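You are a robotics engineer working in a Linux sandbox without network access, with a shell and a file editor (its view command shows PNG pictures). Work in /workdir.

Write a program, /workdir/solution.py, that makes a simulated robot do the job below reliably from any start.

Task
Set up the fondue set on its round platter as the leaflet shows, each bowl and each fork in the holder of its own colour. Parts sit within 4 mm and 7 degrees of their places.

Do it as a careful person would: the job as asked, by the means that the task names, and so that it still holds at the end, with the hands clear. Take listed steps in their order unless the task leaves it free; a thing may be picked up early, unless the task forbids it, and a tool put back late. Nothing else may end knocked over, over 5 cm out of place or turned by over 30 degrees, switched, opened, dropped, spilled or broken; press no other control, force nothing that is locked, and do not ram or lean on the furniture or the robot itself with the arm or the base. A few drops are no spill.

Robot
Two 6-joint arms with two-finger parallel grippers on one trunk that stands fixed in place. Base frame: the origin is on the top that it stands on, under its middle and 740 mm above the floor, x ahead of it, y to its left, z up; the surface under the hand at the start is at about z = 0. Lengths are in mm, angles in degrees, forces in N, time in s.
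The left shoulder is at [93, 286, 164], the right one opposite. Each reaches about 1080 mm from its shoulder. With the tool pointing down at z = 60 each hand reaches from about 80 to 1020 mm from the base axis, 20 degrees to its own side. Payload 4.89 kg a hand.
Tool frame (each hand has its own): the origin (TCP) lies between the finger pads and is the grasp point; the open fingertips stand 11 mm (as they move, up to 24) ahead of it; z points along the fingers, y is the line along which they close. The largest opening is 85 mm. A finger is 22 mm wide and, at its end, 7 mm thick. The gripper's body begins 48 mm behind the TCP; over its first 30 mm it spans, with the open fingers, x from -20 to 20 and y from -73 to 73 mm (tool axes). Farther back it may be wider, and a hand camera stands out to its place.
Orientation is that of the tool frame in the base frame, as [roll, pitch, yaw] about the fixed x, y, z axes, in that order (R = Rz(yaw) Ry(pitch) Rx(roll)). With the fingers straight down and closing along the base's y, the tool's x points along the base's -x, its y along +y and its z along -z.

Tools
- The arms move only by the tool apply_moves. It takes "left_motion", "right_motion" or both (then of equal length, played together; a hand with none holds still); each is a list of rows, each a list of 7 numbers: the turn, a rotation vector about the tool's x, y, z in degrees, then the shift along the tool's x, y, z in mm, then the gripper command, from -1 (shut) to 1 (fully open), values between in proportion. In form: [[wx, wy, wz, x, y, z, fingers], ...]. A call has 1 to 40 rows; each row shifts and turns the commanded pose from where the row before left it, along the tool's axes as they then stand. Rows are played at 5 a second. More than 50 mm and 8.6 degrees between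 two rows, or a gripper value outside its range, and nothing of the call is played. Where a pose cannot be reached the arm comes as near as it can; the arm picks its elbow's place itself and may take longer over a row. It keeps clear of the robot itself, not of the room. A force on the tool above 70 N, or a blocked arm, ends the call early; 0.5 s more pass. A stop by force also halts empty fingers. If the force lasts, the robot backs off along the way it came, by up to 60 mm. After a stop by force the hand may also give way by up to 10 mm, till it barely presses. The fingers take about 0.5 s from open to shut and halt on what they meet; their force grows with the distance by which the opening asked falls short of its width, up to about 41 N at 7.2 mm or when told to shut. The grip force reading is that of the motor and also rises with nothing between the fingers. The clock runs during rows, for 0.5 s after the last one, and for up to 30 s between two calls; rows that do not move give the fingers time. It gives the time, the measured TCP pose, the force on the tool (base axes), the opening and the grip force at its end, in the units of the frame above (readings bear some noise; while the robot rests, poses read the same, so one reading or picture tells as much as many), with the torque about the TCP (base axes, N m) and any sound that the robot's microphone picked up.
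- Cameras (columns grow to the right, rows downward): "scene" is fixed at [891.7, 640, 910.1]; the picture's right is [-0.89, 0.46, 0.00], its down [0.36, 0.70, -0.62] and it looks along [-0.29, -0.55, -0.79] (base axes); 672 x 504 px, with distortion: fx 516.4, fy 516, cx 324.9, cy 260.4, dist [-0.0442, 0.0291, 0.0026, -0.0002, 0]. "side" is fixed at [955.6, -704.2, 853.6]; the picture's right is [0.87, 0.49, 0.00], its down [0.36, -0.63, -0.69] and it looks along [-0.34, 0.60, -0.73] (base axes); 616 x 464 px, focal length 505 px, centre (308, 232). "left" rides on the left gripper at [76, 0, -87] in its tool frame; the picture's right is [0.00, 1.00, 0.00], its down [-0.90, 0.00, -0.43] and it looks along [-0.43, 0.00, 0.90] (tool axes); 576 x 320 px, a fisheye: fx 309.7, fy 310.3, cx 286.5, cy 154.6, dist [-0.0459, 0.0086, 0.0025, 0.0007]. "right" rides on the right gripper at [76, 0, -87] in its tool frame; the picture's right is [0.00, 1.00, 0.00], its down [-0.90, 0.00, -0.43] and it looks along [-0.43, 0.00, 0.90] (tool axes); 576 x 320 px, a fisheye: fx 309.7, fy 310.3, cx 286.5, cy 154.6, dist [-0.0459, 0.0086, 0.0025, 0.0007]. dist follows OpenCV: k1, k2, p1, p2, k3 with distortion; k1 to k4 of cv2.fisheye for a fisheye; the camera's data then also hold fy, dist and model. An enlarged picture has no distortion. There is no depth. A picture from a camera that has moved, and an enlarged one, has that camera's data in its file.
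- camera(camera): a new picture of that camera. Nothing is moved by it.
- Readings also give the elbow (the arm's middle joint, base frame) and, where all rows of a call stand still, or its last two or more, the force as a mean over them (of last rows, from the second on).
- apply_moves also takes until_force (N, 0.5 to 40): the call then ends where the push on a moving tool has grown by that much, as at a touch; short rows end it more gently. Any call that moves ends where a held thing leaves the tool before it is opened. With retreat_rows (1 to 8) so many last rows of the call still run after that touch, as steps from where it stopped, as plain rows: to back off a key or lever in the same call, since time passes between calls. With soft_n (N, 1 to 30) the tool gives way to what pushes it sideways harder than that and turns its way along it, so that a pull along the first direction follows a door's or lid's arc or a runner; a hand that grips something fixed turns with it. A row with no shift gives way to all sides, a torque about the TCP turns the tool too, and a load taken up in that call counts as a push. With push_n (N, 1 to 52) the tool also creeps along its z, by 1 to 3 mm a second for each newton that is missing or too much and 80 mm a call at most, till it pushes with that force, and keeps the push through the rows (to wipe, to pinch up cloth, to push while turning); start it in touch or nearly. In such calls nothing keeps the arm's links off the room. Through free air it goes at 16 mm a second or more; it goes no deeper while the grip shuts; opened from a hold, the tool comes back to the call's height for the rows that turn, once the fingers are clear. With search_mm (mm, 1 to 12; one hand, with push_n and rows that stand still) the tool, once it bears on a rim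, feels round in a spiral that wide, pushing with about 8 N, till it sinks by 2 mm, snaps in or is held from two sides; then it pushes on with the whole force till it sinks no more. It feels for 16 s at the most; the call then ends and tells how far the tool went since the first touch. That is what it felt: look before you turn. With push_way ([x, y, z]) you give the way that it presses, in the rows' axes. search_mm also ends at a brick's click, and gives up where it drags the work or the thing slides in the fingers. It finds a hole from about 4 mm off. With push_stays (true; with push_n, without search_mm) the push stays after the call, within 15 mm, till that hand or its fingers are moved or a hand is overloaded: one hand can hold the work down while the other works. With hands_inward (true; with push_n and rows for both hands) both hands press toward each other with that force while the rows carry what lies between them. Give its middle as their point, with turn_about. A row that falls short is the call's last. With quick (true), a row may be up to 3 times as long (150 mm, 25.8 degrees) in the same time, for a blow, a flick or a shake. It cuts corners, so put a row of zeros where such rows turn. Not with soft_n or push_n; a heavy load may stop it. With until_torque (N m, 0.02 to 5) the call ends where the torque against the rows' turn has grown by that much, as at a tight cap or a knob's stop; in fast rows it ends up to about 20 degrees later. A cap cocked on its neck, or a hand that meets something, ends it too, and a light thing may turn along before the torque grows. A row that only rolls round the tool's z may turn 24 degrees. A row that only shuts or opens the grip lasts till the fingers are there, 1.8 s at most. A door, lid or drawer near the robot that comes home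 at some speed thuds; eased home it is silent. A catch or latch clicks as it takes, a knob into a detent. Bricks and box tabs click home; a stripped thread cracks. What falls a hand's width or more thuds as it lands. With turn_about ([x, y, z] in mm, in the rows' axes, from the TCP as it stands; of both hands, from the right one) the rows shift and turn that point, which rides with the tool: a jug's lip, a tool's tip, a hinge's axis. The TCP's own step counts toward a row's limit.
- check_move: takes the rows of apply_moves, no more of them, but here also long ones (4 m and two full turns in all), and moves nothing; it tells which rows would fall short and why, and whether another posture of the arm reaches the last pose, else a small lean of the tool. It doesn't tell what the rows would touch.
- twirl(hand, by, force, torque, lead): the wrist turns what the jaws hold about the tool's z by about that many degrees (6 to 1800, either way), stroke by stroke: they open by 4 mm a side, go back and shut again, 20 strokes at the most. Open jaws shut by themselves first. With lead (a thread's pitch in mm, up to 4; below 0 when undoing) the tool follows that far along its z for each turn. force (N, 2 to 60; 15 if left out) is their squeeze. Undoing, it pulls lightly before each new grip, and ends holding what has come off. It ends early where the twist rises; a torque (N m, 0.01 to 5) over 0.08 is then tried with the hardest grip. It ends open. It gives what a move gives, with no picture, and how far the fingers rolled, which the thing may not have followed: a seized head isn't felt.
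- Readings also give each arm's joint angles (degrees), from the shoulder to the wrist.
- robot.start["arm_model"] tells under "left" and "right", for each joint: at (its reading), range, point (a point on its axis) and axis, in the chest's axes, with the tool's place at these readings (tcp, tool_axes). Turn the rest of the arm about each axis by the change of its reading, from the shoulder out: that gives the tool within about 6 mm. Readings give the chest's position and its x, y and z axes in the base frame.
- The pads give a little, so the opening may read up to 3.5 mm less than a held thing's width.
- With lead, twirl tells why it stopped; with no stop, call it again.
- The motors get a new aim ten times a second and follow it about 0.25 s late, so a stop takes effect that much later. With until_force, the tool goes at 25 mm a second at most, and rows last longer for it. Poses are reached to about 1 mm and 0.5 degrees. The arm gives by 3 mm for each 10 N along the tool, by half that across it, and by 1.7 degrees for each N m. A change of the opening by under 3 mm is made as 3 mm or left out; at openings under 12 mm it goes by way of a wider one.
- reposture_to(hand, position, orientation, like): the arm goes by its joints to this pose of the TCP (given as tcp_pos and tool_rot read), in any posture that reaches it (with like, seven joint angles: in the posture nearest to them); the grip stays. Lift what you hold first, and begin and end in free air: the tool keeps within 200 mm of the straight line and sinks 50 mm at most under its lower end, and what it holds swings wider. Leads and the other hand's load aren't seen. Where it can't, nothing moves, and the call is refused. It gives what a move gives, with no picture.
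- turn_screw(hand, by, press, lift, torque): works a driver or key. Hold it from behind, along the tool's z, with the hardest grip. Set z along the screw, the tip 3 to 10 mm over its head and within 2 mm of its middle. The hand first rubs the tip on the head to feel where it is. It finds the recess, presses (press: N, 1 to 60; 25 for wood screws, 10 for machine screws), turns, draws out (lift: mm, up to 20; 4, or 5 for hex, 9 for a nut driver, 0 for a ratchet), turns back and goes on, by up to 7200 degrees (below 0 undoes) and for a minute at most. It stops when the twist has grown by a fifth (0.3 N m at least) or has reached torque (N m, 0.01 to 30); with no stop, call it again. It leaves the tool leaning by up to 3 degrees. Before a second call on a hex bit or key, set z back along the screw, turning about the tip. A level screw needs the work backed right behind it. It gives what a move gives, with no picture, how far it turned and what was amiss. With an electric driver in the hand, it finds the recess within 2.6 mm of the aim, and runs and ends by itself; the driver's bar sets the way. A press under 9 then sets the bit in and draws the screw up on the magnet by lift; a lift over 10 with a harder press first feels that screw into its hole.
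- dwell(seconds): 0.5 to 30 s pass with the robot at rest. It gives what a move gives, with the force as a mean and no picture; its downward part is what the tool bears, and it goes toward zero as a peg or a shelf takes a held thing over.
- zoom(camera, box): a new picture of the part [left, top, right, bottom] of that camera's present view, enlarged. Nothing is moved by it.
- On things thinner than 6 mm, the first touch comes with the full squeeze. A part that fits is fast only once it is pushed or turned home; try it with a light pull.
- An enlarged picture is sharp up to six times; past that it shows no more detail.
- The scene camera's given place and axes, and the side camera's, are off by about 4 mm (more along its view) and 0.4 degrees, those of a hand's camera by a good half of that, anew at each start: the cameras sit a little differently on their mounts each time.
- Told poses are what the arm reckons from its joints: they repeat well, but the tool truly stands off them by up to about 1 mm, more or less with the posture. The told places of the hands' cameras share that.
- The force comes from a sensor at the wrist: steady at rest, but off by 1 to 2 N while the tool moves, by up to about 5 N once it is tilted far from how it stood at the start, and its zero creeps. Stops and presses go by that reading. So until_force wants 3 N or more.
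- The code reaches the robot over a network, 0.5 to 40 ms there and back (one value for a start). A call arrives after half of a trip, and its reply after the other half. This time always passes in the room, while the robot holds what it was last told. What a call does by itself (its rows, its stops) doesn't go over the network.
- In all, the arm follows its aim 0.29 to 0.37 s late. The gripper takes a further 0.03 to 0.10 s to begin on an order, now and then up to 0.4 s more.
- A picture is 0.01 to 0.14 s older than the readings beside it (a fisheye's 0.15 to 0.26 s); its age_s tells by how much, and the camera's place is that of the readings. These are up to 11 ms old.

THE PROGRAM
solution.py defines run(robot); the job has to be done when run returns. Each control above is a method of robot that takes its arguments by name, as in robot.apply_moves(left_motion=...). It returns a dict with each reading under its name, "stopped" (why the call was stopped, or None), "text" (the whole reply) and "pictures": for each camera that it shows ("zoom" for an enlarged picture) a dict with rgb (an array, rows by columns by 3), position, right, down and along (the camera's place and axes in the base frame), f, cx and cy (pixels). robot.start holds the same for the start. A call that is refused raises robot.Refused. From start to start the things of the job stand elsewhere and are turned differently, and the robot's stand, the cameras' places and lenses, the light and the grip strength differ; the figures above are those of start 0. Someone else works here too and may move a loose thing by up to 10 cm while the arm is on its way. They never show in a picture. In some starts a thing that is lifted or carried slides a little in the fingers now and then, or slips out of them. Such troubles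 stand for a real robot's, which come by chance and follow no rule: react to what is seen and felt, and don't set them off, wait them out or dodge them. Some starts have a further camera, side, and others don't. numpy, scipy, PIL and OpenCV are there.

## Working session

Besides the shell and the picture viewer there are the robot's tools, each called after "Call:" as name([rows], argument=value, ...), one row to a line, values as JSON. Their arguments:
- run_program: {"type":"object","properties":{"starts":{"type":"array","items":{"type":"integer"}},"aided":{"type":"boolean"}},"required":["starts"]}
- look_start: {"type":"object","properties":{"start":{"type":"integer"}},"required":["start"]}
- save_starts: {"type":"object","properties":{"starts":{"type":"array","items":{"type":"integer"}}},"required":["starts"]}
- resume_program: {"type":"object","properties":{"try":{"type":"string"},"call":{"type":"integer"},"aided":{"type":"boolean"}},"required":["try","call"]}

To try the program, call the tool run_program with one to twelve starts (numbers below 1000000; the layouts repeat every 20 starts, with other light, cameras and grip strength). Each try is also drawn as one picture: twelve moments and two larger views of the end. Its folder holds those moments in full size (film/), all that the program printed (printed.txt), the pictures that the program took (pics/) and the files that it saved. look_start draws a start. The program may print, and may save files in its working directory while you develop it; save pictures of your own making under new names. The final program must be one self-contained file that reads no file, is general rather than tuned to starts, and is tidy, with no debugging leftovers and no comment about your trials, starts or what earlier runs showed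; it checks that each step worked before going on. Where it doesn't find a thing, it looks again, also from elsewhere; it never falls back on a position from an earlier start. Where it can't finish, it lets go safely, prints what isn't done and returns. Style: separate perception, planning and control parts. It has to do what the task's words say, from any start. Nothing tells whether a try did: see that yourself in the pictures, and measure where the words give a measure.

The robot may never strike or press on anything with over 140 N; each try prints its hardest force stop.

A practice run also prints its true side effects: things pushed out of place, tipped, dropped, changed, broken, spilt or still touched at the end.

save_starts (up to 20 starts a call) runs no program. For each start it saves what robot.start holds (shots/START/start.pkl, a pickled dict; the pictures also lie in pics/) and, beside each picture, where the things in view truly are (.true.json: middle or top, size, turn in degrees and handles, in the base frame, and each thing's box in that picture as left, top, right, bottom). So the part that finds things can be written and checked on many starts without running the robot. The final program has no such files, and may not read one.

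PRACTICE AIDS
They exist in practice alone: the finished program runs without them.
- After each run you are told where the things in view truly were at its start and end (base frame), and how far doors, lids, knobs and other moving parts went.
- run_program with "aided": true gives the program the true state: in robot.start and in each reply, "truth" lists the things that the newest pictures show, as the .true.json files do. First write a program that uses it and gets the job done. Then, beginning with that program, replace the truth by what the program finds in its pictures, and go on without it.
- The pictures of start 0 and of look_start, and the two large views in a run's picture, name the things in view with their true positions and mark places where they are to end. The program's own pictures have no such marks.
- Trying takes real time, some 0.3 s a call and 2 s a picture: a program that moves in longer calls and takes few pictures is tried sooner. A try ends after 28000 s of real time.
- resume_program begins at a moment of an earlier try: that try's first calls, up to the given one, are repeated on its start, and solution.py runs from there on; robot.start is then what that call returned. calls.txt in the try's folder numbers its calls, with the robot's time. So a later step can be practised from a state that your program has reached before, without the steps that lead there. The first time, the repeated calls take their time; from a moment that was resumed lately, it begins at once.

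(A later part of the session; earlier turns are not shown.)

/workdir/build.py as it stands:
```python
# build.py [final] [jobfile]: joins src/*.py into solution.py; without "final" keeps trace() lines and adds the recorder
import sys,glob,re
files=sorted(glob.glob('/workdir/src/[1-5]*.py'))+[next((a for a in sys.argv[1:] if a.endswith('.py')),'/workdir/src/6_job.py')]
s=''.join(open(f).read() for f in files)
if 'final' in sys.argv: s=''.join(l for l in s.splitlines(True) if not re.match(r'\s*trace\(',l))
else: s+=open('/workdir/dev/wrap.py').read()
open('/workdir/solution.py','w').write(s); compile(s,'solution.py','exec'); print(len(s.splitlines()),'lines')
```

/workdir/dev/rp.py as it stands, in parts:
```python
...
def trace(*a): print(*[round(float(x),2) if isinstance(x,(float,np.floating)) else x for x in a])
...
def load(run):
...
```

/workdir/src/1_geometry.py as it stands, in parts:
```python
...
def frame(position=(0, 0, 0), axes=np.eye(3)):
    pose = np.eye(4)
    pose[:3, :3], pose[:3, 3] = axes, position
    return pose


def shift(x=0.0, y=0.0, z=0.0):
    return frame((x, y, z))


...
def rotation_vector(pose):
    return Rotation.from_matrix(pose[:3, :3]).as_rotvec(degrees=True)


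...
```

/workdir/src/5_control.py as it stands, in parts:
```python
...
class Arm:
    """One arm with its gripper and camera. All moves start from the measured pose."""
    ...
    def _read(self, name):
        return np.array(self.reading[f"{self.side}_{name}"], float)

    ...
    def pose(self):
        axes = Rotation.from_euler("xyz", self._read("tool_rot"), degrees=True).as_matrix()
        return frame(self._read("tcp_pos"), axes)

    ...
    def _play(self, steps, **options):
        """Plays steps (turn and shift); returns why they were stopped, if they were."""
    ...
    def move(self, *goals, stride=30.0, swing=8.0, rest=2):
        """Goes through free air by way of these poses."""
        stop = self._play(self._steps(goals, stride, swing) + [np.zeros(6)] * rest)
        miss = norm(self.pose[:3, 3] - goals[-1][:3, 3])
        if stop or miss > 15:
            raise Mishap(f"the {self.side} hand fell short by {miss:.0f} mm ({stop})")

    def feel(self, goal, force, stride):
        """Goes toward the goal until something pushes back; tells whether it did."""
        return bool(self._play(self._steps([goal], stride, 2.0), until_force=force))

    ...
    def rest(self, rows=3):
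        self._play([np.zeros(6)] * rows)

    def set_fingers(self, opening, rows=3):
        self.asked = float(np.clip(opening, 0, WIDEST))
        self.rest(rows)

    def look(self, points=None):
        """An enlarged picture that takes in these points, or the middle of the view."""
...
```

View /workdir/runs/014_start7/film.png

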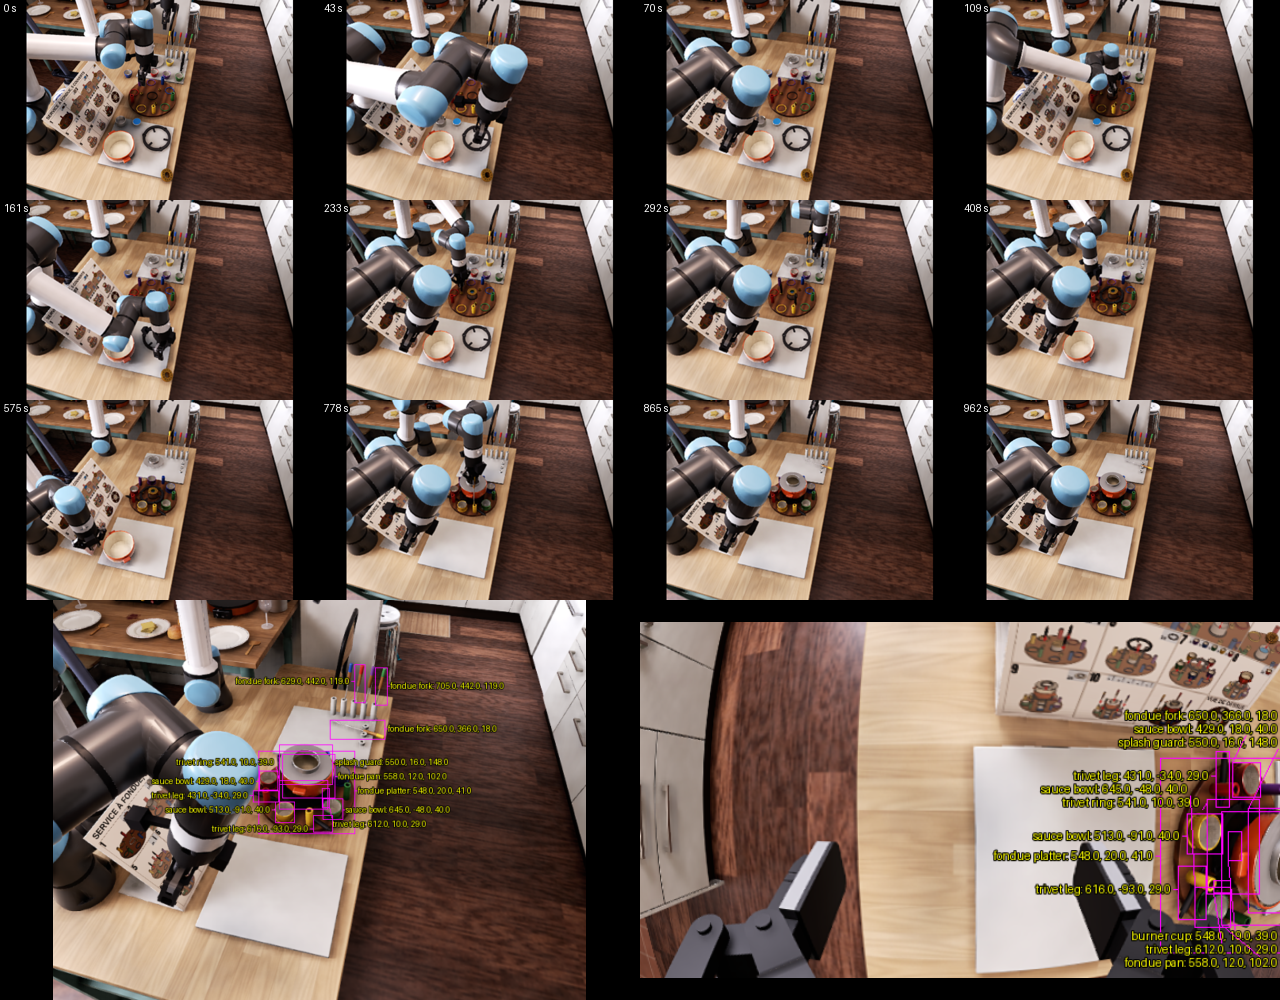

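```bash
cd /workdir && for d in runs/014_start{0,3,9,11,12}; do echo $d; ls -la $d | tail -n +4; done; cat > dev/truth.py <<'E'
# truth.py run [from] [to] : prints every change of the true state in an aided recording
import sys; exec(open('/workdir/dev/rp.py').read())
C=load(sys.argv[1]); a=int(sys.argv[2]) if len(sys.argv)>2 else 0; b=int(sys.argv[3]) if len(sys.argv)>3 else 9999
last=set()
for i,(n,kw,r) in enumerate(C):
    T=r.get('truth') or []
    if isinstance(T,dict): T=T.get('things',[])
    now={(t['name'].split()[-1],tuple(int(x) for x in t['centre']),int(t['tilt'])) for t in T}
    new=[t for t in sorted(now) if not any(t[0]==u[0] and norm(np.subtract(t[1],u[1]))<1.5 and abs(t[2]-u[2])<2 for u in last)]
    if new and a<=i<=b: print(i,'; '.join(f'{t[0]} {t[1]} t{t[2]}' for t in new))
    last|=now
E
python3 dev/truth.py 014_start7 95 200; python3 - <<'E'
exec(open('/workdir/dev/rp.py').read())
C=load('014_start7')
for i in (108,169,289,357): print(i,C[i][2]['stopped'],[l for l in C[i][2]['text'].split('\n') if not l.startswith(('left_','right_','chest'))])
for i in range(166,172): r=C[i][2]; print(i,C[i][0],r.get('time'),r.get('left_tcp_pos'),r.get('left_tool_rot'),r.get('left_force'),r.get('left_grip_width'))
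E
```

```text
runs/014_start0
drwxr-xr-x  2 agent agent     4096 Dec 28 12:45 .link
-rw-r--r--  1 agent agent 13385564 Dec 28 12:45 calls.pkl
drwxr-xr-x  2 agent agent     4096 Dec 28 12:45 pics
-rw-r--r--  1 agent agent        0 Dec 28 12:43 printed.txt
-rw-r--r--  1 agent agent    68775 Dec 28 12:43 solution.py
-rw-r--r--  1 agent agent     3589 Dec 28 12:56 trace.txt
runs/014_start3
drwxr-xr-x  2 agent agent     4096 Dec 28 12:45 .link
-rw-r--r--  1 agent agent 13012714 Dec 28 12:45 calls.pkl
drwxr-xr-x  2 agent agent     4096 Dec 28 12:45 pics
-rw-r--r--  1 agent agent        0 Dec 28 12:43 printed.txt
-rw-r--r--  1 agent agent    68775 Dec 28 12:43 solution.py
-rw-r--r--  1 agent agent     2791 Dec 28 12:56 trace.txt
runs/014_start9
drwxr-xr-x  2 agent agent     4096 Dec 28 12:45 .link
-rw-r--r--  1 agent agent 12699905 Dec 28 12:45 calls.pkl
drwxr-xr-x  2 agent agent     4096 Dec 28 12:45 pics
-rw-r--r--  1 agent agent        0 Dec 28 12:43 printed.txt
-rw-r--r--  1 agent agent    68775 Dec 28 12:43 solution.py
-rw-r--r--  1 agent agent     2873 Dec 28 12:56 trace.txt
runs/014_start11
drwxr-xr-x  2 agent agent     4096 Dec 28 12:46 .link
-rw-r--r--  1 agent agent 12452104 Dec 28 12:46 calls.pkl
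drwxr-xr-x  2 agent agent     4096 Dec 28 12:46 pics
-rw-r--r--  1 agent agent        0 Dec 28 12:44 printed.txt
-rw-r--r--  1 agent agent    68775 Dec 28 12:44 solution.py
-rw-r--r--  1 agent agent      902 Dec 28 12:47 trace.txt
runs/014_start12
drwxr-xr-x  2 agent agent     4096 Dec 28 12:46 .link
-rw-r--r--  1 agent agent 12506097 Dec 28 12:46 calls.pkl
drwxr-xr-x  2 agent agent     4096 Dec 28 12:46 pics
-rw-r--r--  1 agent agent        0 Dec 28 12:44 printed.txt
-rw-r--r--  1 agent agent    68775 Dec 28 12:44 solution.py
-rw-r--r--  1 agent agent     1235 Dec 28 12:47 trace.txt
100 crown (729, -436, 18) t30
101 crown (728, -436, 37) t30
102 crown (545, 9, 83) t2
105 crown (543, 11, 67) t1
106 crown (544, 11, 64) t1
108 crown (545, 14, 58) t0
124 leg (681, 293, 87) t0
125 leg (479, 12, 99) t1
128 leg (476, 15, 84) t0
129 leg (476, 15, 69) t0
143 leg (680, 384, 88) t0
144 leg (577, -43, 97) t0
147 leg (578, -43, 84) t0
148 leg (579, -44, 69) t0
162 leg (681, 339, 88) t0
163 leg (579, 74, 96) t0
166 leg (578, 75, 85) t1
167 leg (578, 74, 78) t1
169 leg (579, 76, 69) t3
170 crown (548, 20, 58) t0; cup (548, 20, 39) t0; leg (435, 8, 36) t88; leg (583, -38, 69) t0; leg (600, 8, 29) t90; platter (548, 21, 41) t0; tin (548, 21, 37) t0
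171 leg (431, -34, 29) t90; leg (613, 10, 29) t90; leg (616, -93, 29) t90
184 ring (639, -258, 17) t0
185 ring (639, -258, 37) t0
186 ring (547, 21, 139) t0
189 ring (546, 21, 124) t0
190 ring (546, 20, 105) t0
191 ring (541, 10, 39) t1
108 stopped in row 10 (right hand): it sank and bears again, or is held from two sides; the commanded pose is now the measured one ['time: 194.5', "right joints allow a turn about the tool's z of: [210.0, -140.0]", 'the right tool went since the first touch: [1.2, 1.8, -6.6]', 'stopped in row 10 (right hand): it sank and bears again, or is held from two sides; the commanded pose is now the measured one']
169 stopped in row 10 (left hand): it sank and bears again, or is held from two sides; the commanded pose is now the measured one ['time: 324.0', "left joints allow a turn about the tool's z of: [120.0, -230.0]", 'the left tool went since the first touch: [1.6, 1.8, -0.1]', 'stopped in row 10 (left hand): it sank and bears again, or is held from two sides; the commanded pose is now the measured one']
289 stopped in row 10 (left hand): it sank and bears again, or is held from two sides; the commanded pose is now the measured one ['time: 551.3', "left joints allow a turn about the tool's z of: [150.0, -190.0]", 'the left tool went since the first touch: [-2.2, -0.7, 0.3]', 'stopped in row 10 (left hand): it sank and bears again, or is held from two sides; the commanded pose is now the measured one']
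357 None ['time: 699.9', "left joints allow a turn about the tool's z of: [160.0, -180.0]", 'the left tool went since the first touch: [-0.5, -1.3, -0.7]']
166 apply_moves 312.9 [578.4, 73.8, 106.1] [-179.9, -0.4, 104.7] [0.9, 0.9, -1.4] 14.0
167 apply_moves 315.2 [578.7, 73.2, 99.1] [-179.8, 0.3, 104.7] [0.1, 0.8, -1.4] 14.0
168 zoom None None None None None
169 apply_moves 324.0 [579.8, 75.1, 90.3] [-178.9, 0.4, 104.6] [-0.6, -0.4, 0.5] 14.0
170 apply_moves 325.6 [579.7, 75.1, 90.2] [-178.9, 0.4, 104.6] [0.2, 0.1, -0.3] 21.6
171 apply_moves 328.1 [579.5, 75.2, 169.1] [-179.0, 0.5, 104.6] [0.2, 0.7, -0.7] 21.6
```

```bash
cd /workdir && free -m; nproc; for s in 0 3 11; do tail -2 runs/014_start$s/trace.txt; done; ps aux --sort=-rss | head -5 | cut -c1-150; cat > /tmp/a.py <<'E'
exec(open('/workdir/dev/rp.py').read())
import resource,io,contextlib
C=load('014_start7')
for i in range(165,172):
    r=C[i][2]; print(i,C[i][0],r.get('left_moment'),r.get('left_force'),r.get('left_grip_force'),[l for l in r['text'].split('\n') if not l.startswith(('left_','right_','chest','time','left joints'))][:3], list(r.get('pictures',{})))
print({C[i][2]['pictures']['zoom']['rgb'].shape for i in range(len(C)) if C[i][0]=='zoom'})
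E
python3 /tmp/a.py; cat runs/014_start7/calls.txt | sed -n 166,173p
```

```text
               total        used        free      shared  buff/cache   available
Mem:            3984         338        3484          13         381        3646
Swap:              0           0           0
2
[54 t89]   spot yellow fork (320.2 -13.7 5.9 h0.1 t4.9) 0.12 0.65
[54 t89]   spot yellow fork (284.3 240.4 8.2 h0.0 t0.0) 0.03 0.46
[54 t88]   spot green fork (262.5 577.6 10.3 h0.0 t0.0) 0.07 0.93
[54 t88]   spot green fork (274.3 560.0 5.8 h-0.0 t0.0) 0.08 0.77
[54 t90]   spot crown (717.2 -452.7 16.4 h-0.0 t0.0) 0.17 0.8
[54 t90]   spot crown (610.3 353.2 11.3 h0.0 t0.0) 0.34 0.25
USER       PID %CPU %MEM    VSZ   RSS TTY      STAT START   TIME COMMAND
root         1  0.4  0.3  65092 13048 ?        S<Ll 10:44   0:49 /process_api --firecracker-init --addr 0.0.0.0:2024 --max-ws-buffer-size 32768 --bloc
agent    13964  0.0  0.1   7112  4208 ?        R    13:32   0:00 ps aux --sort=-rss
agent      446  0.0  0.0   6016  3500 ?        Ss   10:44   0:00 bash /dev/fd/3
165 zoom None None None ['1.41 times; it has an f, cx and cy of its own'] ['zoom']
166 apply_moves [-0.14, 0.12, 0.01] [0.9, 0.9, -1.4] 35.8 [] []
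167 apply_moves [-0.13, 0.01, -0.01] [0.1, 0.8, -1.4] 35.7 ["stopped in row 8 (left hand): the force on the tool changed by as much as was asked; the commanded pose now lies on the row's line, as far along as the tool got"] []
168 zoom None None None ['2.45 times; it has an f, cx and cy of its own'] ['zoom']
169 apply_moves [-0.06, 0.11, -0.01] [-0.6, -0.4, 0.5] 36.2 ['the left tool went since the first touch: [1.6, 1.8, -0.1]', 'stopped in row 10 (left hand): it sank and bears again, or is held from two sides; the commanded pose is now the measured one'] []
170 apply_moves [-0.03, 0.03, -0.01] [0.2, 0.1, -0.3] 0.0 [] []
171 apply_moves [-0.1, 0.02, -0.01] [0.2, 0.7, -0.7] 0.0 [] []
{(576, 576, 3)}
166 312.9 s apply_moves
167 315.2 s apply_moves
168 315.4 s zoom
169 324.0 s apply_moves
170 325.6 s apply_moves
171 328.1 s apply_moves
172 330.0 s apply_moves
173 330.2 s zoom
```

```bash
cd /workdir
cat > dev/j2.py <<'E'
def show(r,tag):
    T=r.get('truth') or []
    if isinstance(T,dict): T=T.get('things',[])
    print(tag,r.get('time'),r.get('left_tcp_pos'),r.get('left_force'),r.get('left_moment'),r.get('left_grip_width'),r.get('left_grip_force'),[(t['name'].split()[-1],[int(x) for x in t['centre']],t['tilt']) for t in T if t['name'].split()[-1] in('leg','platter')],[l for l in r['text'].split('\n') if 'sound' in l or 'heard' in l])
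def run(robot):
    show(robot.zoom(camera='left',box=[128,0,448,320]),'start')
    for w in (2,8,12,15,18,22,22,22):
        show(robot.apply_moves(left_motion=[[0]*6+[2*w/85-1]]),w)
    show(robot.apply_moves(left_motion=[[0,0,0,0,0,-15,2*22/85-1]]*5),'up')
    show(robot.zoom(camera='left',box=[128,0,448,320]),'end')
E
cp dev/j2.py solution.py
```

```text
(no output)
```

Call:
resume_program(try="014_start7", call=169, aided=true)

```text
start 7: the program ran to its end; ended at 333 s after 11 calls; force stops 0; side effects: none; picture: runs/015_start7/film.png
truly, at the start (base frame, mm): fondue platter middle [545.0, 14.0, 41.0], turned 90.0 degrees; burner cup middle [426.0, -214.0, 29.0], turned 91.0 degrees; fuel gel tin middle [512.0, -194.0, 23.0], turned 74.0 degrees; burner crown middle [729.0, -435.0, 18.0], turned -14.0 degrees; trivet leg middle [680.0, 292.0, 59.0], turned 90.0 degrees; trivet leg middle [680.0, 338.0, 59.0], turned 90.0 degrees; trivet leg middle [680.0, 384.0, 59.0], turned 90.0 degrees; trivet ring middle [637.0, -257.0, 17.0], turned 91.0 degrees; fondue pan middle [482.0, -370.0, 48.0], turned 136.0 degrees; splash guard middle [465.0, 355.0, 25.0], turned 90.0 degrees; sauce bowl middle [507.0, 214.0, 30.0], turned 90.0 degrees; fondue fork middle [629.0, 442.0, 119.0], turned 90.0 degrees; sauce bowl middle [588.0, 354.0, 30.0], turned 111.0 degrees; fondue fork middle [553.0, 442.0, 119.0], turned 90.0 degrees; sauce bowl middle [680.0, 214.0, 30.0], turned 90.0 degrees; fondue fork middle [705.0, 442.0, 119.0], turned 90.0 degrees
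truly, at the end (base frame, mm): fondue platter middle [547.0, 21.0, 41.0], turned 92.0 degrees; burner cup middle [547.0, 21.0, 39.0], turned 78.0 degrees; fuel gel tin middle [546.0, 21.0, 37.0], turned 89.0 degrees; burner crown middle [547.0, 21.0, 58.0], turned 64.0 degrees; trivet leg middle [483.0, -31.0, 33.0], turned -7.0 degrees; trivet leg middle [516.0, 140.0, 35.0], turned -146.0 degrees; trivet leg middle [645.0, 8.0, 29.0], turned -127.0 degrees; trivet ring middle [637.0, -257.0, 17.0], turned 91.0 degrees; fondue pan middle [482.0, -370.0, 48.0], turned 136.0 degrees; splash guard middle [465.0, 355.0, 25.0], turned 90.0 degrees; sauce bowl middle [507.0, 214.0, 30.0], turned 90.0 degrees; fondue fork middle [629.0, 442.0, 119.0], turned 90.0 degrees; sauce bowl middle [588.0, 354.0, 30.0], turned 111.0 degrees; fondue fork middle [553.0, 442.0, 119.0], turned 90.0 degrees; sauce bowl middle [680.0, 214.0, 30.0], turned 90.0 degrees; fondue fork middle [705.0, 442.0, 119.0], turned 90.0 degrees
start None None None None None None [('platter', [545, 14, 41], 0), ('leg', [476, 14, 69], 0), ('leg', [579, 76, 69], 3), ('leg', [579, -44, 69], 0)] []
2 324.9 [579.8, 75.2, 90.3] [-0.1, 0.1, -0.1] [-0.08, 0.15, 0.0] 14.0 35.8 [('platter', [545, 14, 41], 0), ('leg', [476, 14, 69], 0), ('leg', [579, 76, 69], 3), ('leg', [579, -44, 69], 0)] []
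8 326.3 [579.7, 75.2, 90.3] [0.5, 0.0, 0.0] [-0.04, 0.1, -0.01] 14.0 22.1 [('platter', [545, 14, 41], 0), ('leg', [476, 14, 69], 0), ('leg', [579, 76, 69], 3), ('leg', [579, -44, 69], 0)] []
12 327.1 [579.7, 75.2, 90.3] [0.5, 0.2, 0.1] [-0.07, 0.08, -0.01] 14.0 22.5 [('platter', [545, 14, 41], 0), ('leg', [476, 14, 69], 0), ('leg', [579, 76, 69], 3), ('leg', [579, -44, 69], 0)] []
15 328.5 [579.8, 75.2, 90.2] [0.6, 0.3, -0.5] [-0.05, 0.08, 0.0] 14.8 0.1 [('platter', [547, 21, 41], 0), ('leg', [483, -31, 33], 97), ('leg', [516, 140, 35], 90), ('leg', [629, -20, 35], 81)] []
18 329.3 [579.7, 75.2, 90.2] [0.4, 0.3, -0.5] [-0.06, 0.05, 0.0] 17.9 0.0 [('platter', [547, 21, 41], 0), ('leg', [483, -31, 33], 97), ('leg', [516, 140, 35], 90), ('leg', [645, 9, 29], 90)] []
22 330.1 [579.7, 75.2, 90.2] [0.7, 0.1, -0.2] [-0.03, 0.09, -0.01] 22.1 0.0 [('platter', [547, 21, 41], 0), ('leg', [483, -31, 33], 97), ('leg', [516, 140, 35], 90), ('leg', [645, 8, 29], 90)] []
22 330.9 [579.7, 75.2, 90.2] [0.5, 0.4, -0.3] [-0.08, 0.07, -0.01] 22.1 0.1 [('platter', [547, 21, 41], 0), ('leg', [483, -31, 33], 97), ('leg', [516, 140, 35], 90), ('leg', [645, 8, 29], 90)] []
22 331.7 [579.7, 75.2, 90.2] [0.5, 0.2, -0.2] [-0.05, 0.07, -0.01] 22.1 0.0 [('platter', [547, 21, 41], 0), ('leg', [483, -31, 33], 97), ('leg', [516, 140, 35], 90), ('leg', [645, 8, 29], 90)] []
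up 333.3 [580.5, 76.0, 165.3] [0.1, 0.1, -0.7] [-0.02, 0.01, -0.01] 22.1 0.1 [('platter', [547, 21, 41], 0), ('leg', [483, -31, 33], 97), ('leg', [516, 140, 35], 90), ('leg', [645, 8, 29], 90)] []
end None None None None None None [('platter', [547, 21, 41], 0), ('leg', [483, -31, 33], 97), ('leg', [516, 140, 35], 90), ('leg', [645, 8, 29], 90)] []
```

```bash
cd /workdir && cat > dev/j2.py <<'E'
def legs(r):
    T=r.get('truth') or []
    if isinstance(T,dict): T=T.get('things',[])
    return [([int(x) for x in t['centre']],t['tilt']) for t in T if t['name'].split()[-1] in('leg','platter') and (t['centre'][1]>50 or 'plat' in t['name'])]
def run(robot):
    s=pickle.load(open('/workdir/shots/7/start.pkl','rb')); s.update({k:v for k,v in robot.start.items() if k!='pictures'}); robot.start=s
    arm=Arm(robot,'left'); arm.asked=2; P=arm.pose; arm.look()
    for dy in (0,-1,1,-2,2):
        for dx in (0,-1,1,-2,2):
            if abs(dx)+abs(dy)>3: continue
            G=shift(dx+.6,dy-.4,-2)@P
            arm.move(G,stride=10); a=arm.pose[:3,3]
            t=arm.feel(shift(z=-19)@G,5,1.5)
            trace(dx,dy,a,arm.pose[:3,3],t,arm.force,arm._read('moment')*10,legs(arm.reading))
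            arm.move(shift(z=G[2,3]-arm.pose[2,3])@arm.pose,stride=10,rest=0)
import pickle
E
python3 build.py dev/j2.py
```

```text
1062 lines
```

Call:
resume_program(try="014_start7", call=166, aided=true)

```text
start 7: the program ran to its end; ended at 401 s after 64 calls; force stops 0; side effects: fo leg1 is still touched; picture: runs/016_start7/film.png
truly, at the start (base frame, mm): fondue platter middle [545.0, 14.0, 41.0], turned 90.0 degrees; burner cup middle [426.0, -214.0, 29.0], turned 91.0 degrees; fuel gel tin middle [512.0, -194.0, 23.0], turned 74.0 degrees; burner crown middle [729.0, -435.0, 18.0], turned -14.0 degrees; trivet leg middle [680.0, 292.0, 59.0], turned 90.0 degrees; trivet leg middle [680.0, 338.0, 59.0], turned 90.0 degrees; trivet leg middle [680.0, 384.0, 59.0], turned 90.0 degrees; trivet ring middle [637.0, -257.0, 17.0], turned 91.0 degrees; fondue pan middle [482.0, -370.0, 48.0], turned 136.0 degrees; splash guard middle [465.0, 355.0, 25.0], turned 90.0 degrees; sauce bowl middle [507.0, 214.0, 30.0], turned 90.0 degrees; fondue fork middle [629.0, 442.0, 119.0], turned 90.0 degrees; sauce bowl middle [588.0, 354.0, 30.0], turned 111.0 degrees; fondue fork middle [553.0, 442.0, 119.0], turned 90.0 degrees; sauce bowl middle [680.0, 214.0, 30.0], turned 90.0 degrees; fondue fork middle [705.0, 442.0, 119.0], turned 90.0 degrees
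truly, at the end (base frame, mm): fondue platter middle [545.0, 14.0, 41.0], turned 90.0 degrees; burner cup middle [545.0, 14.0, 39.0], turned 75.0 degrees; fuel gel tin middle [544.0, 14.0, 37.0], turned 89.0 degrees; burner crown middle [545.0, 14.0, 58.0], turned 63.0 degrees; trivet leg middle [476.0, 14.0, 69.0], turned 105.0 degrees; trivet leg middle [580.0, 76.0, 83.0], turned 28.0 degrees; trivet leg middle [579.0, -44.0, 69.0], turned -45.0 degrees; trivet ring middle [637.0, -257.0, 17.0], turned 91.0 degrees; fondue pan middle [482.0, -370.0, 48.0], turned 136.0 degrees; splash guard middle [465.0, 355.0, 25.0], turned 90.0 degrees; sauce bowl middle [507.0, 214.0, 30.0], turned 90.0 degrees; fondue fork middle [629.0, 442.0, 119.0], turned 90.0 degrees; sauce bowl middle [588.0, 354.0, 30.0], turned 111.0 degrees; fondue fork middle [553.0, 442.0, 119.0], turned 90.0 degrees; sauce bowl middle [680.0, 214.0, 30.0], turned 90.0 degrees; fondue fork middle [705.0, 442.0, 119.0], turned 90.0 degrees
calls 64 sim 400.6 cpu 0
```

```bash
cd /workdir; ls runs | tail -2; cat runs/016*/trace.txt | cut -c1-200
```

```text
015_start7
016_start7
[3 t317] 0 0 [578.9  72.7 103.8] [578.9  72.7  90.3] True [-0.2  0.9 -0.3] [-1.5  0.1  0. ] [([545, 14, 41], 0), ([579, 74, 69], 0)]
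[6 t321] -1 0 [578.5  73.9 104. ] [578.6  73.   99.1] True [ 0.2 -0.1 -1.3] [-1.2  0.1  0.1] [([545, 14, 41], 0), ([578, 74, 78], 0)]
[9 t325] 1 0 [579.5  73.3 104.8] [579.4  72.5  99. ] True [-0.1  0.1 -1.6] [-2.2  0.7  0.1] [([545, 14, 41], 0), ([579, 74, 77], 0)]
[12 t329] -2 0 [577.   73.5 103.1] [577.   73.3 100.8] True [ 1.5  0.2 -0.2] [-0.9  0.5  0. ] [([545, 14, 41], 0), ([577, 74, 79], 1)]
[15 t332] 2 0 [581.2  74.2 103.8] [581.6  73.6 101.4] True [0.4 0.5 0.2] [-0.5  0.7  0. ] [([545, 14, 41], 0), ([581, 75, 80], 0)]
[18 t336] 0 -1 [579.7  72.2 103.9] [579.2  72.2  99.6] True [-0.2  0.2 -1.4] [-0.5 -0.4  0. ] [([545, 14, 41], 0), ([579, 73, 78], 0)]
[21 t341] -1 -1 [578.   73.1 104. ] [578.7  72.5  90.4] True [1.2 1.  0.2] [-1.6  1.5  0.2] [([545, 14, 41], 0), ([578, 74, 69], 0)]
[24 t345] 1 -1 [579.8  71.9 103.7] [579.5  72.2  99.3] True [-0.3  1.6 -0.1] [-1.1  1.3  0.1] [([545, 14, 41], 0), ([579, 73, 78], 0)]
[27 t350] -2 -1 [577.5  72.6 103.9] [578.   72.3  90.5] True [1.1 0.7 0.4] [-0.8  0.7  0.1] [([545, 14, 41], 0), ([578, 73, 69], 0)]
[30 t354] 2 -1 [581.2  72.5 104. ] [580.7  72.3  99.9] True [-0.6  0.7 -1. ] [-0.9  1.3  0.1] [([545, 14, 41], 0), ([580, 74, 79], 0)]
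[33 t358] 0 1 [578.7  74.3 104.2] [578.9  73.8  99.4] True [ 0.3  0.7 -1.5] [-1.1  0.2 -0.1] [([545, 14, 41], 0), ([578, 75, 78], 1)]
[36 t362] -1 1 [578.3  74.7 104. ] [578.7  73.5  90.5] True [0.5 0.3 0. ] [-1.2  0.5  0.2] [([545, 14, 41], 0), ([578, 75, 69], 2)]
[39 t366] 1 1 [579.4  74.9 103.6] [579.   74.2  98.8] True [-0.2  0.4 -1.8] [-1.1  0.6  0. ] [([545, 14, 41], 0), ([579, 75, 78], 2)]
[42 t372] -2 1 [576.8  73.9 103.8] [577.6  74.2  90.6] True [0.8 0.8 0.5] [-1.7  0.4  0.1] [([545, 14, 41], 0), ([577, 75, 69], 3)]
[45 t375] 2 1 [580.3  74.4 104. ] [580.5  74.5 101. ] True [-0.8  0.2  0.4] [-0.9 -0.2  0.1] [([545, 14, 41], 0), ([580, 76, 80], 3)]
[48 t379] 0 -2 [579.2  70.8 103.6] [579.   71.7 101.1] True [0.5 0.2 0.2] [-1.1  0.8  0. ] [([545, 14, 41], 0), ([579, 73, 80], 3)]
[51 t382] -1 -2 [578.   71.5 104.2] [578.8  71.3 101. ] True [0.2 0.7 0.1] [-1.4 -0.2  0. ] [([545, 14, 41], 0), ([578, 72, 80], 3)]
[54 t386] 1 -2 [579.6  71.8 104.5] [579.9  71.6 101.2] True [0.5 0.4 0.5] [-0.9  0.3  0. ] [([545, 14, 41], 0), ([580, 73, 80], 3)]
[57 t391] 0 2 [578.9  74.8 104.1] [578.6  74.6  90.3] True [ 0.4 -0.1  0. ] [-1.3  1.3  0.2] [([545, 14, 41], 0), ([578, 76, 69], 3)]
[60 t396] -1 2 [577.8  75.1 103.9] [578.4  74.8  90.3] True [0.2 0.  1. ] [-1.6  0.1  0. ] [([545, 14, 41], 0), ([578, 76, 69], 3)]
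[63 t400] 1 2 [580.2  74.9 104.2] [579.8  74.9 100.1] True [-0.2  0.9 -0.5] [-1.7  1.5  0. ] [([545, 14, 41], 0), ([579, 76, 79], 3)]
```

```bash
cd /workdir && cat > dev/j2.py <<'E'
def legs(r):
    T=r.get('truth') or []
    if isinstance(T,dict): T=T.get('things',[])
    return [([int(x) for x in t['centre']],t['tilt']) for t in T if t['name'].split()[-1] in('leg','platter') and (t['centre'][1]>50 or 'plat' in t['name'])]
def run(robot):
    s=pickle.load(open('/workdir/shots/7/start.pkl','rb')); s.update({k:v for k,v in robot.start.items() if k!='pictures'}); robot.start=s
    arm=Arm(robot,'left'); arm.asked=2; P=arm.pose; arm.look(); R=P[:3,:3]
    at=lambda dx,dy,z: frame((578.5+dx,72.8+dy,z),R)
    for k in range(12):
        arm.move(at(.4*np.sin(2*k),.4*np.cos(2*k),104),stride=10)
        if not arm.feel(at(.4*np.sin(2*k),.4*np.cos(2*k),94.5),4,1.5): break
    trace('in after',k,arm.pose[:3,3],legs(arm.reading))
    def cycle(z,dx,dy):
        arm.move(at(0,0,z),stride=3); arm.move(at(dx,dy,z),stride=1)
        trace('z',z,dx,dy,arm.pose[:3,3],arm.force,arm._read('moment')*10,legs(arm.reading))
        arm.set_fingers(22); trace('    open',legs(arm.reading))
        if abs(legs(arm.reading)[0][0][1]-14)>2: raise SystemExit
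        arm.move(at(0,0,90.3),stride=3); arm.set_fingers(2,4)
    for dx,dy in ((0,0),(0,2),(0,-3),(2,0),(0,4),(-2,-4),(0,5)): cycle(94.5,dx,dy)
    for dx,dy in ((0,1),(1.5,0),(0,2),(0,-2),(0,3),(0,-3),(0,4),(0,-4),(2,5)): cycle(90.3,dx,dy)
import pickle
E
python3 build.py dev/j2.py
```

```text
1067 lines
```

Call:
resume_program(try="014_start7", call=166, aided=true)

```text
start 7: the program ran to its end; ended at 331 s after 13 calls; force stops 0; side effects: none; picture: runs/017_start7/film.png
truly, at the start (base frame, mm): fondue platter middle [545.0, 14.0, 41.0], turned 90.0 degrees; burner cup middle [426.0, -214.0, 29.0], turned 91.0 degrees; fuel gel tin middle [512.0, -194.0, 23.0], turned 74.0 degrees; burner crown middle [729.0, -435.0, 18.0], turned -14.0 degrees; trivet leg middle [680.0, 292.0, 59.0], turned 90.0 degrees; trivet leg middle [680.0, 338.0, 59.0], turned 90.0 degrees; trivet leg middle [680.0, 384.0, 59.0], turned 90.0 degrees; trivet ring middle [637.0, -257.0, 17.0], turned 91.0 degrees; fondue pan middle [482.0, -370.0, 48.0], turned 136.0 degrees; splash guard middle [465.0, 355.0, 25.0], turned 90.0 degrees; sauce bowl middle [507.0, 214.0, 30.0], turned 90.0 degrees; fondue fork middle [629.0, 442.0, 119.0], turned 90.0 degrees; sauce bowl middle [588.0, 354.0, 30.0], turned 111.0 degrees; fondue fork middle [553.0, 442.0, 119.0], turned 90.0 degrees; sauce bowl middle [680.0, 214.0, 30.0], turned 90.0 degrees; fondue fork middle [705.0, 442.0, 119.0], turned 90.0 degrees
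truly, at the end (base frame, mm): fondue platter middle [539.0, 20.0, 41.0], turned 89.0 degrees; burner cup middle [541.0, 20.0, 39.0], turned 79.0 degrees; fuel gel tin middle [542.0, 20.0, 37.0], turned 93.0 degrees; burner crown middle [541.0, 19.0, 58.0], turned 64.0 degrees; trivet leg middle [504.0, -12.0, 43.0], turned 37.0 degrees; trivet leg middle [574.0, 79.0, 69.0], turned 27.0 degrees; trivet leg middle [522.0, -33.0, 33.0], turned -122.0 degrees; trivet ring middle [637.0, -257.0, 17.0], turned 91.0 degrees; fondue pan middle [482.0, -370.0, 48.0], turned 136.0 degrees; splash guard middle [465.0, 355.0, 25.0], turned 90.0 degrees; sauce bowl middle [507.0, 214.0, 30.0], turned 90.0 degrees; fondue fork middle [629.0, 442.0, 119.0], turned 90.0 degrees; sauce bowl middle [588.0, 354.0, 30.0], turned 111.0 degrees; fondue fork middle [553.0, 442.0, 119.0], turned 90.0 degrees; sauce bowl middle [680.0, 214.0, 30.0], turned 90.0 degrees; fondue fork middle [705.0, 442.0, 119.0], turned 90.0 degrees
```

```bash
cd /workdir; cat runs/017*/trace.txt | cut -c1-200
```

```text
[5 t319] in after 1 [578.8  72.7  93.8] [([545, 14, 41], 0), ([578, 74, 72], 0)]
[7 t322] z 94.5 0 0 [578.8  72.6  94.1] [ 0.2  0.5 -1.1] [-0.8  0.3  0.1] [([545, 14, 41], 0), ([578, 74, 73], 0)]
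[8 t323]     open [([545, 14, 41], 0), ([578, 74, 69], 0)]
[12 t329] z 94.5 0 2 [578.3  73.6  94.5] [ 1.5 -2.2 -0.7] [-2.7 -0.3 -0.1] [([545, 14, 41], 0), ([578, 74, 73], 1)]
[13 t331]     open [([539, 20, 41], 0), ([574, 79, 69], 2)]
```

```bash
cd /workdir
python3 - <<'E'
s=open('dev/j2.py').read()
a=s.index('    def cycle'); 
s=s[:a]+'''    def load():
        r=arm.reading; return np.array(r.get('left_mean force',r['left_force'])),arm._read('moment')*10
    def cycle(z,dx,dy,soft=0):
        arm.move(at(0,0,z),stride=3); arm.move(at(dx,dy,z),stride=1,rest=4)
        trace('z',z,dx,dy,arm.pose[:3,3],*load(),legs(arm.reading))
        if soft:
            arm._play([np.zeros(6)]*10,soft_n=1); arm.rest(4); trace('    soft',arm.pose[:3,3],rotation_vector(inv(P)@arm.pose),*load(),legs(arm.reading))
        arm.set_fingers(22,4); trace('    open',*load(),legs(arm.reading))
        if abs(legs(arm.reading)[0][0][1]-14)>2: raise SystemExit
        arm.move(at(0,0,90.3),stride=3); arm.set_fingers(2,4)
    for dx,dy in ((0,0),(.5,0),(0,.5),(-.5,0),(0,-.5),(1,0),(-1,0),(2,0),(-2,0)): cycle(94.5,dx,dy)
    for dx,dy in ((0,2),(0,-2),(0,3)): cycle(94.5,dx,dy,1)
    for dx,dy in ((0,1),(0,-1),(0,-2),(0,2)): cycle(94.5,dx,dy)
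import pickle
'''
open('dev/j2.py','w').write(s)
E
python3 build.py dev/j2.py
```

```text
1072 lines
```

Call:
resume_program(try="014_start7", call=166, aided=true)

```text
start 7: the program ran to its end; ended at 456 s after 91 calls; force stops 0; side effects: none; picture: runs/018_start7/film.png
truly, at the start (base frame, mm): fondue platter middle [545.0, 14.0, 41.0], turned 90.0 degrees; burner cup middle [426.0, -214.0, 29.0], turned 91.0 degrees; fuel gel tin middle [512.0, -194.0, 23.0], turned 74.0 degrees; burner crown middle [729.0, -435.0, 18.0], turned -14.0 degrees; trivet leg middle [680.0, 292.0, 59.0], turned 90.0 degrees; trivet leg middle [680.0, 338.0, 59.0], turned 90.0 degrees; trivet leg middle [680.0, 384.0, 59.0], turned 90.0 degrees; trivet ring middle [637.0, -257.0, 17.0], turned 91.0 degrees; fondue pan middle [482.0, -370.0, 48.0], turned 136.0 degrees; splash guard middle [465.0, 355.0, 25.0], turned 90.0 degrees; sauce bowl middle [507.0, 214.0, 30.0], turned 90.0 degrees; fondue fork middle [629.0, 442.0, 119.0], turned 90.0 degrees; sauce bowl middle [588.0, 354.0, 30.0], turned 111.0 degrees; fondue fork middle [553.0, 442.0, 119.0], turned 90.0 degrees; sauce bowl middle [680.0, 214.0, 30.0], turned 90.0 degrees; fondue fork middle [705.0, 442.0, 119.0], turned 90.0 degrees
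truly, at the end (base frame, mm): fondue platter middle [538.0, 13.0, 41.0], turned 91.0 degrees; burner cup middle [539.0, 14.0, 39.0], turned 76.0 degrees; fuel gel tin middle [538.0, 15.0, 37.0], turned 83.0 degrees; burner crown middle [539.0, 15.0, 58.0], turned 66.0 degrees; trivet leg middle [457.0, 67.0, 29.0], turned 10.0 degrees; trivet leg middle [540.0, 131.0, 29.0], turned 11.0 degrees; trivet leg middle [607.0, -98.0, 29.0], turned 30.0 degrees; trivet ring middle [637.0, -257.0, 17.0], turned 91.0 degrees; fondue pan middle [482.0, -370.0, 48.0], turned 136.0 degrees; splash guard middle [465.0, 355.0, 25.0], turned 90.0 degrees; sauce bowl middle [507.0, 214.0, 30.0], turned 90.0 degrees; fondue fork middle [629.0, 442.0, 119.0], turned 90.0 degrees; sauce bowl middle [588.0, 354.0, 30.0], turned 111.0 degrees; fondue fork middle [553.0, 442.0, 119.0], turned 90.0 degrees; sauce bowl middle [680.0, 214.0, 30.0], turned 90.0 degrees; fondue fork middle [705.0, 442.0, 119.0], turned 90.0 degrees
calls 91 sim 456.4 cpu 0
```

```bash
cd /workdir; cat $(ls -d runs/*| tail -1)/trace.txt | cut -c1-200
```

```text
[5 t319] in after 1 [578.9  72.4  94.4] [([545, 14, 41], 0), ([579, 74, 73], 0)]
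[7 t322] z 94.5 0 0 [578.7  72.5  94.3] [ 0.7 -0.1 -1.3] [-1.6  0.2  0.1] [([545, 14, 41], 0), ([578, 74, 73], 0)]
[8 t324]     open [ 0.4  0.7 -0.5] [-1.4  0.8  0.1] [([538, 13, 41], 0), ([457, 67, 29], 90), ([540, 131, 29], 90)]
[12 t330] z 94.5 0.5 0 [579.1  72.7  94.3] [ 0.6  0.6 -0.7] [-0.8  0.7 -0.1] [([538, 13, 41], 0), ([457, 67, 29], 90), ([540, 131, 29], 90)]
[13 t331]     open [ 0.5  0.6 -0.7] [-0.9  1.3 -0.1] [([538, 13, 41], 0), ([457, 67, 29], 90), ([540, 131, 29], 90)]
[17 t337] z 94.5 0 0.5 [577.9  73.3  95.1] [ 0.7  1.  -0.5] [-1.1  0.7 -0.1] [([538, 13, 41], 0), ([457, 67, 29], 90), ([540, 131, 29], 90)]
[18 t339]     open [ 0.7  1.  -0.5] [-1.3  1.3 -0.1] [([538, 13, 41], 0), ([457, 67, 29], 90), ([540, 131, 29], 90)]
[22 t345] z 94.5 -0.5 0 [578.1  73.3  94.8] [ 0.4  0.7 -0.3] [-1.  -0.1 -0.1] [([538, 13, 41], 0), ([457, 67, 29], 90), ([540, 131, 29], 90)]
[23 t346]     open [ 0.4  0.6 -0.3] [-1.   0.1 -0.1] [([538, 13, 41], 0), ([457, 67, 29], 90), ([540, 131, 29], 90)]
[27 t353] z 94.5 0 -0.5 [578.1  72.2  94.5] [ 0.4  0.2 -0.8] [-0.4  0.5  0. ] [([538, 13, 41], 0), ([457, 67, 29], 90), ([540, 131, 29], 90)]
[28 t354]     open [ 0.4  0.3 -0.8] [-0.2  0.5 -0.1] [([538, 13, 41], 0), ([457, 67, 29], 90), ([540, 131, 29], 90)]
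[32 t360] z 94.5 1 0 [579.2  73.6  94.2] [ 0.5  0.9 -0.4] [-1.2  0.3 -0.1] [([538, 13, 41], 0), ([457, 67, 29], 90), ([540, 131, 29], 90)]
[33 t362]     open [ 0.5  0.9 -0.4] [-1.1  0.9  0. ] [([538, 13, 41], 0), ([457, 67, 29], 90), ([540, 131, 29], 90)]
[37 t368] z 94.5 -1 0 [577.2  72.7  95. ] [ 0.2  0.7 -0.7] [-1.   0.  -0.2] [([538, 13, 41], 0), ([457, 67, 29], 90), ([540, 131, 29], 90)]
[38 t370]     open [ 0.2  0.6 -0.7] [-1.2  0.4 -0.2] [([538, 13, 41], 0), ([457, 67, 29], 90), ([540, 131, 29], 90)]
[42 t376] z 94.5 2 0 [580.4  72.7  94.6] [-0.1  0.6 -0.2] [-1.2 -0.3  0. ] [([538, 13, 41], 0), ([457, 67, 29], 90), ([540, 131, 29], 90)]
[43 t378]     open [-0.1  0.5 -0.3] [-1.  -0.2  0. ] [([538, 13, 41], 0), ([457, 67, 29], 90), ([540, 131, 29], 90)]
[47 t384] z 94.5 -2 0 [576.2  72.7  95.3] [ 0.2  0.1 -0.4] [-0.1  0.2 -0.1] [([538, 13, 41], 0), ([457, 67, 29], 90), ([540, 131, 29], 90)]
[48 t386]     open [ 0.2  0.1 -0.4] [ 0.   0.2 -0.1] [([538, 13, 41], 0), ([457, 67, 29], 90), ([540, 131, 29], 90)]
[52 t392] z 94.5 0 2 [579.   74.8  94.4] [ 0.3  1.  -0.3] [-1.8  1.1  0. ] [([538, 13, 41], 0), ([457, 67, 29], 90), ([540, 131, 29], 90)]
[54 t396]     soft [579.   74.8  94.4] [-0.  0.  0.] [ 0.2  1.  -0.3] [-1.9  0.  -0.1] [([538, 13, 41], 0), ([457, 67, 29], 90), ([540, 131, 29], 90)]
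[55 t398]     open [ 0.2  1.  -0.3] [-1.6  0.6  0. ] [([538, 13, 41], 0), ([457, 67, 29], 90), ([540, 131, 29], 90)]
[59 t404] z 94.5 0 -2 [578.8  71.4  94.1] [ 0.3  0.5 -0.9] [-0.9  0.3 -0.1] [([538, 13, 41], 0), ([457, 67, 29], 90), ([540, 131, 29], 90)]
[61 t408]     soft [578.8  71.4  94.1] [-0.  0.  0.] [ 0.4  0.5 -0.9] [-0.9  0.9 -0.1] [([538, 13, 41], 0), ([457, 67, 29], 90), ([540, 131, 29], 90)]
[62 t410]     open [ 0.3  0.5 -0.9] [-0.9  0.1 -0.1] [([538, 13, 41], 0), ([457, 67, 29], 90), ([540, 131, 29], 90)]
[66 t416] z 94.5 0 3 [578.7  74.9  94.7] [ 0.2  0.8 -0.6] [-1.1  0.3 -0.1] [([538, 13, 41], 0), ([457, 67, 29], 90), ([540, 131, 29], 90)]
[68 t420]     soft [578.7  74.9  94.8] [-0.  0.  0.] [ 0.1  0.7 -0.7] [-0.9  0.  -0.1] [([538, 13, 41], 0), ([457, 67, 29], 90), ([540, 131, 29], 90)]
[69 t422]     open [ 0.1  0.7 -0.6] [-1.1 -0.1 -0.2] [([538, 13, 41], 0), ([457, 67, 29], 90), ([540, 131, 29], 90)]
[73 t428] z 94.5 0 1 [578.3  74.2  94.7] [ 0.4  0.8 -0.8] [-1.4  0.5 -0.1] [([538, 13, 41], 0), ([457, 67, 29], 90), ([540, 131, 29], 90)]
[74 t429]     open [ 0.4  0.8 -0.8] [-1.2  0.8 -0.1] [([538, 13, 41], 0), ([457, 67, 29], 90), ([540, 131, 29], 90)]
[78 t436] z 94.5 0 -1 [578.8  72.1  94.4] [ 0.3  0.7 -0.3] [-1.   0.7 -0.1] [([538, 13, 41], 0), ([457, 67, 29], 90), ([540, 131, 29], 90)]
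[79 t437]     open [ 0.3  0.6 -0.3] [-1.   0.3  0. ] [([538, 13, 41], 0), ([457, 67, 29], 90), ([540, 131, 29], 90)]
[83 t444] z 94.5 0 -2 [578.1  70.9  94.2] [ 0.3  0.9 -1.2] [-1.   0.7 -0.1] [([538, 13, 41], 0), ([457, 67, 29], 90), ([540, 131, 29], 90)]
[84 t445]     open [ 0.4  1.  -1.2] [-1.6  0.6 -0.1] [([538, 13, 41], 0), ([457, 67, 29], 90), ([540, 131, 29], 90)]
[88 t452] z 94.5 0 2 [578.2  74.   94.6] [ 0.1  1.  -0.3] [-1.3 -0.2 -0.1] [([538, 13, 41], 0), ([457, 67, 29], 90), ([540, 131, 29], 90)]
[89 t453]     open [ 0.   1.  -0.2] [-1.8 -0.5 -0.1] [([538, 13, 41], 0), ([457, 67, 29], 90), ([540, 131, 29], 90)]
```

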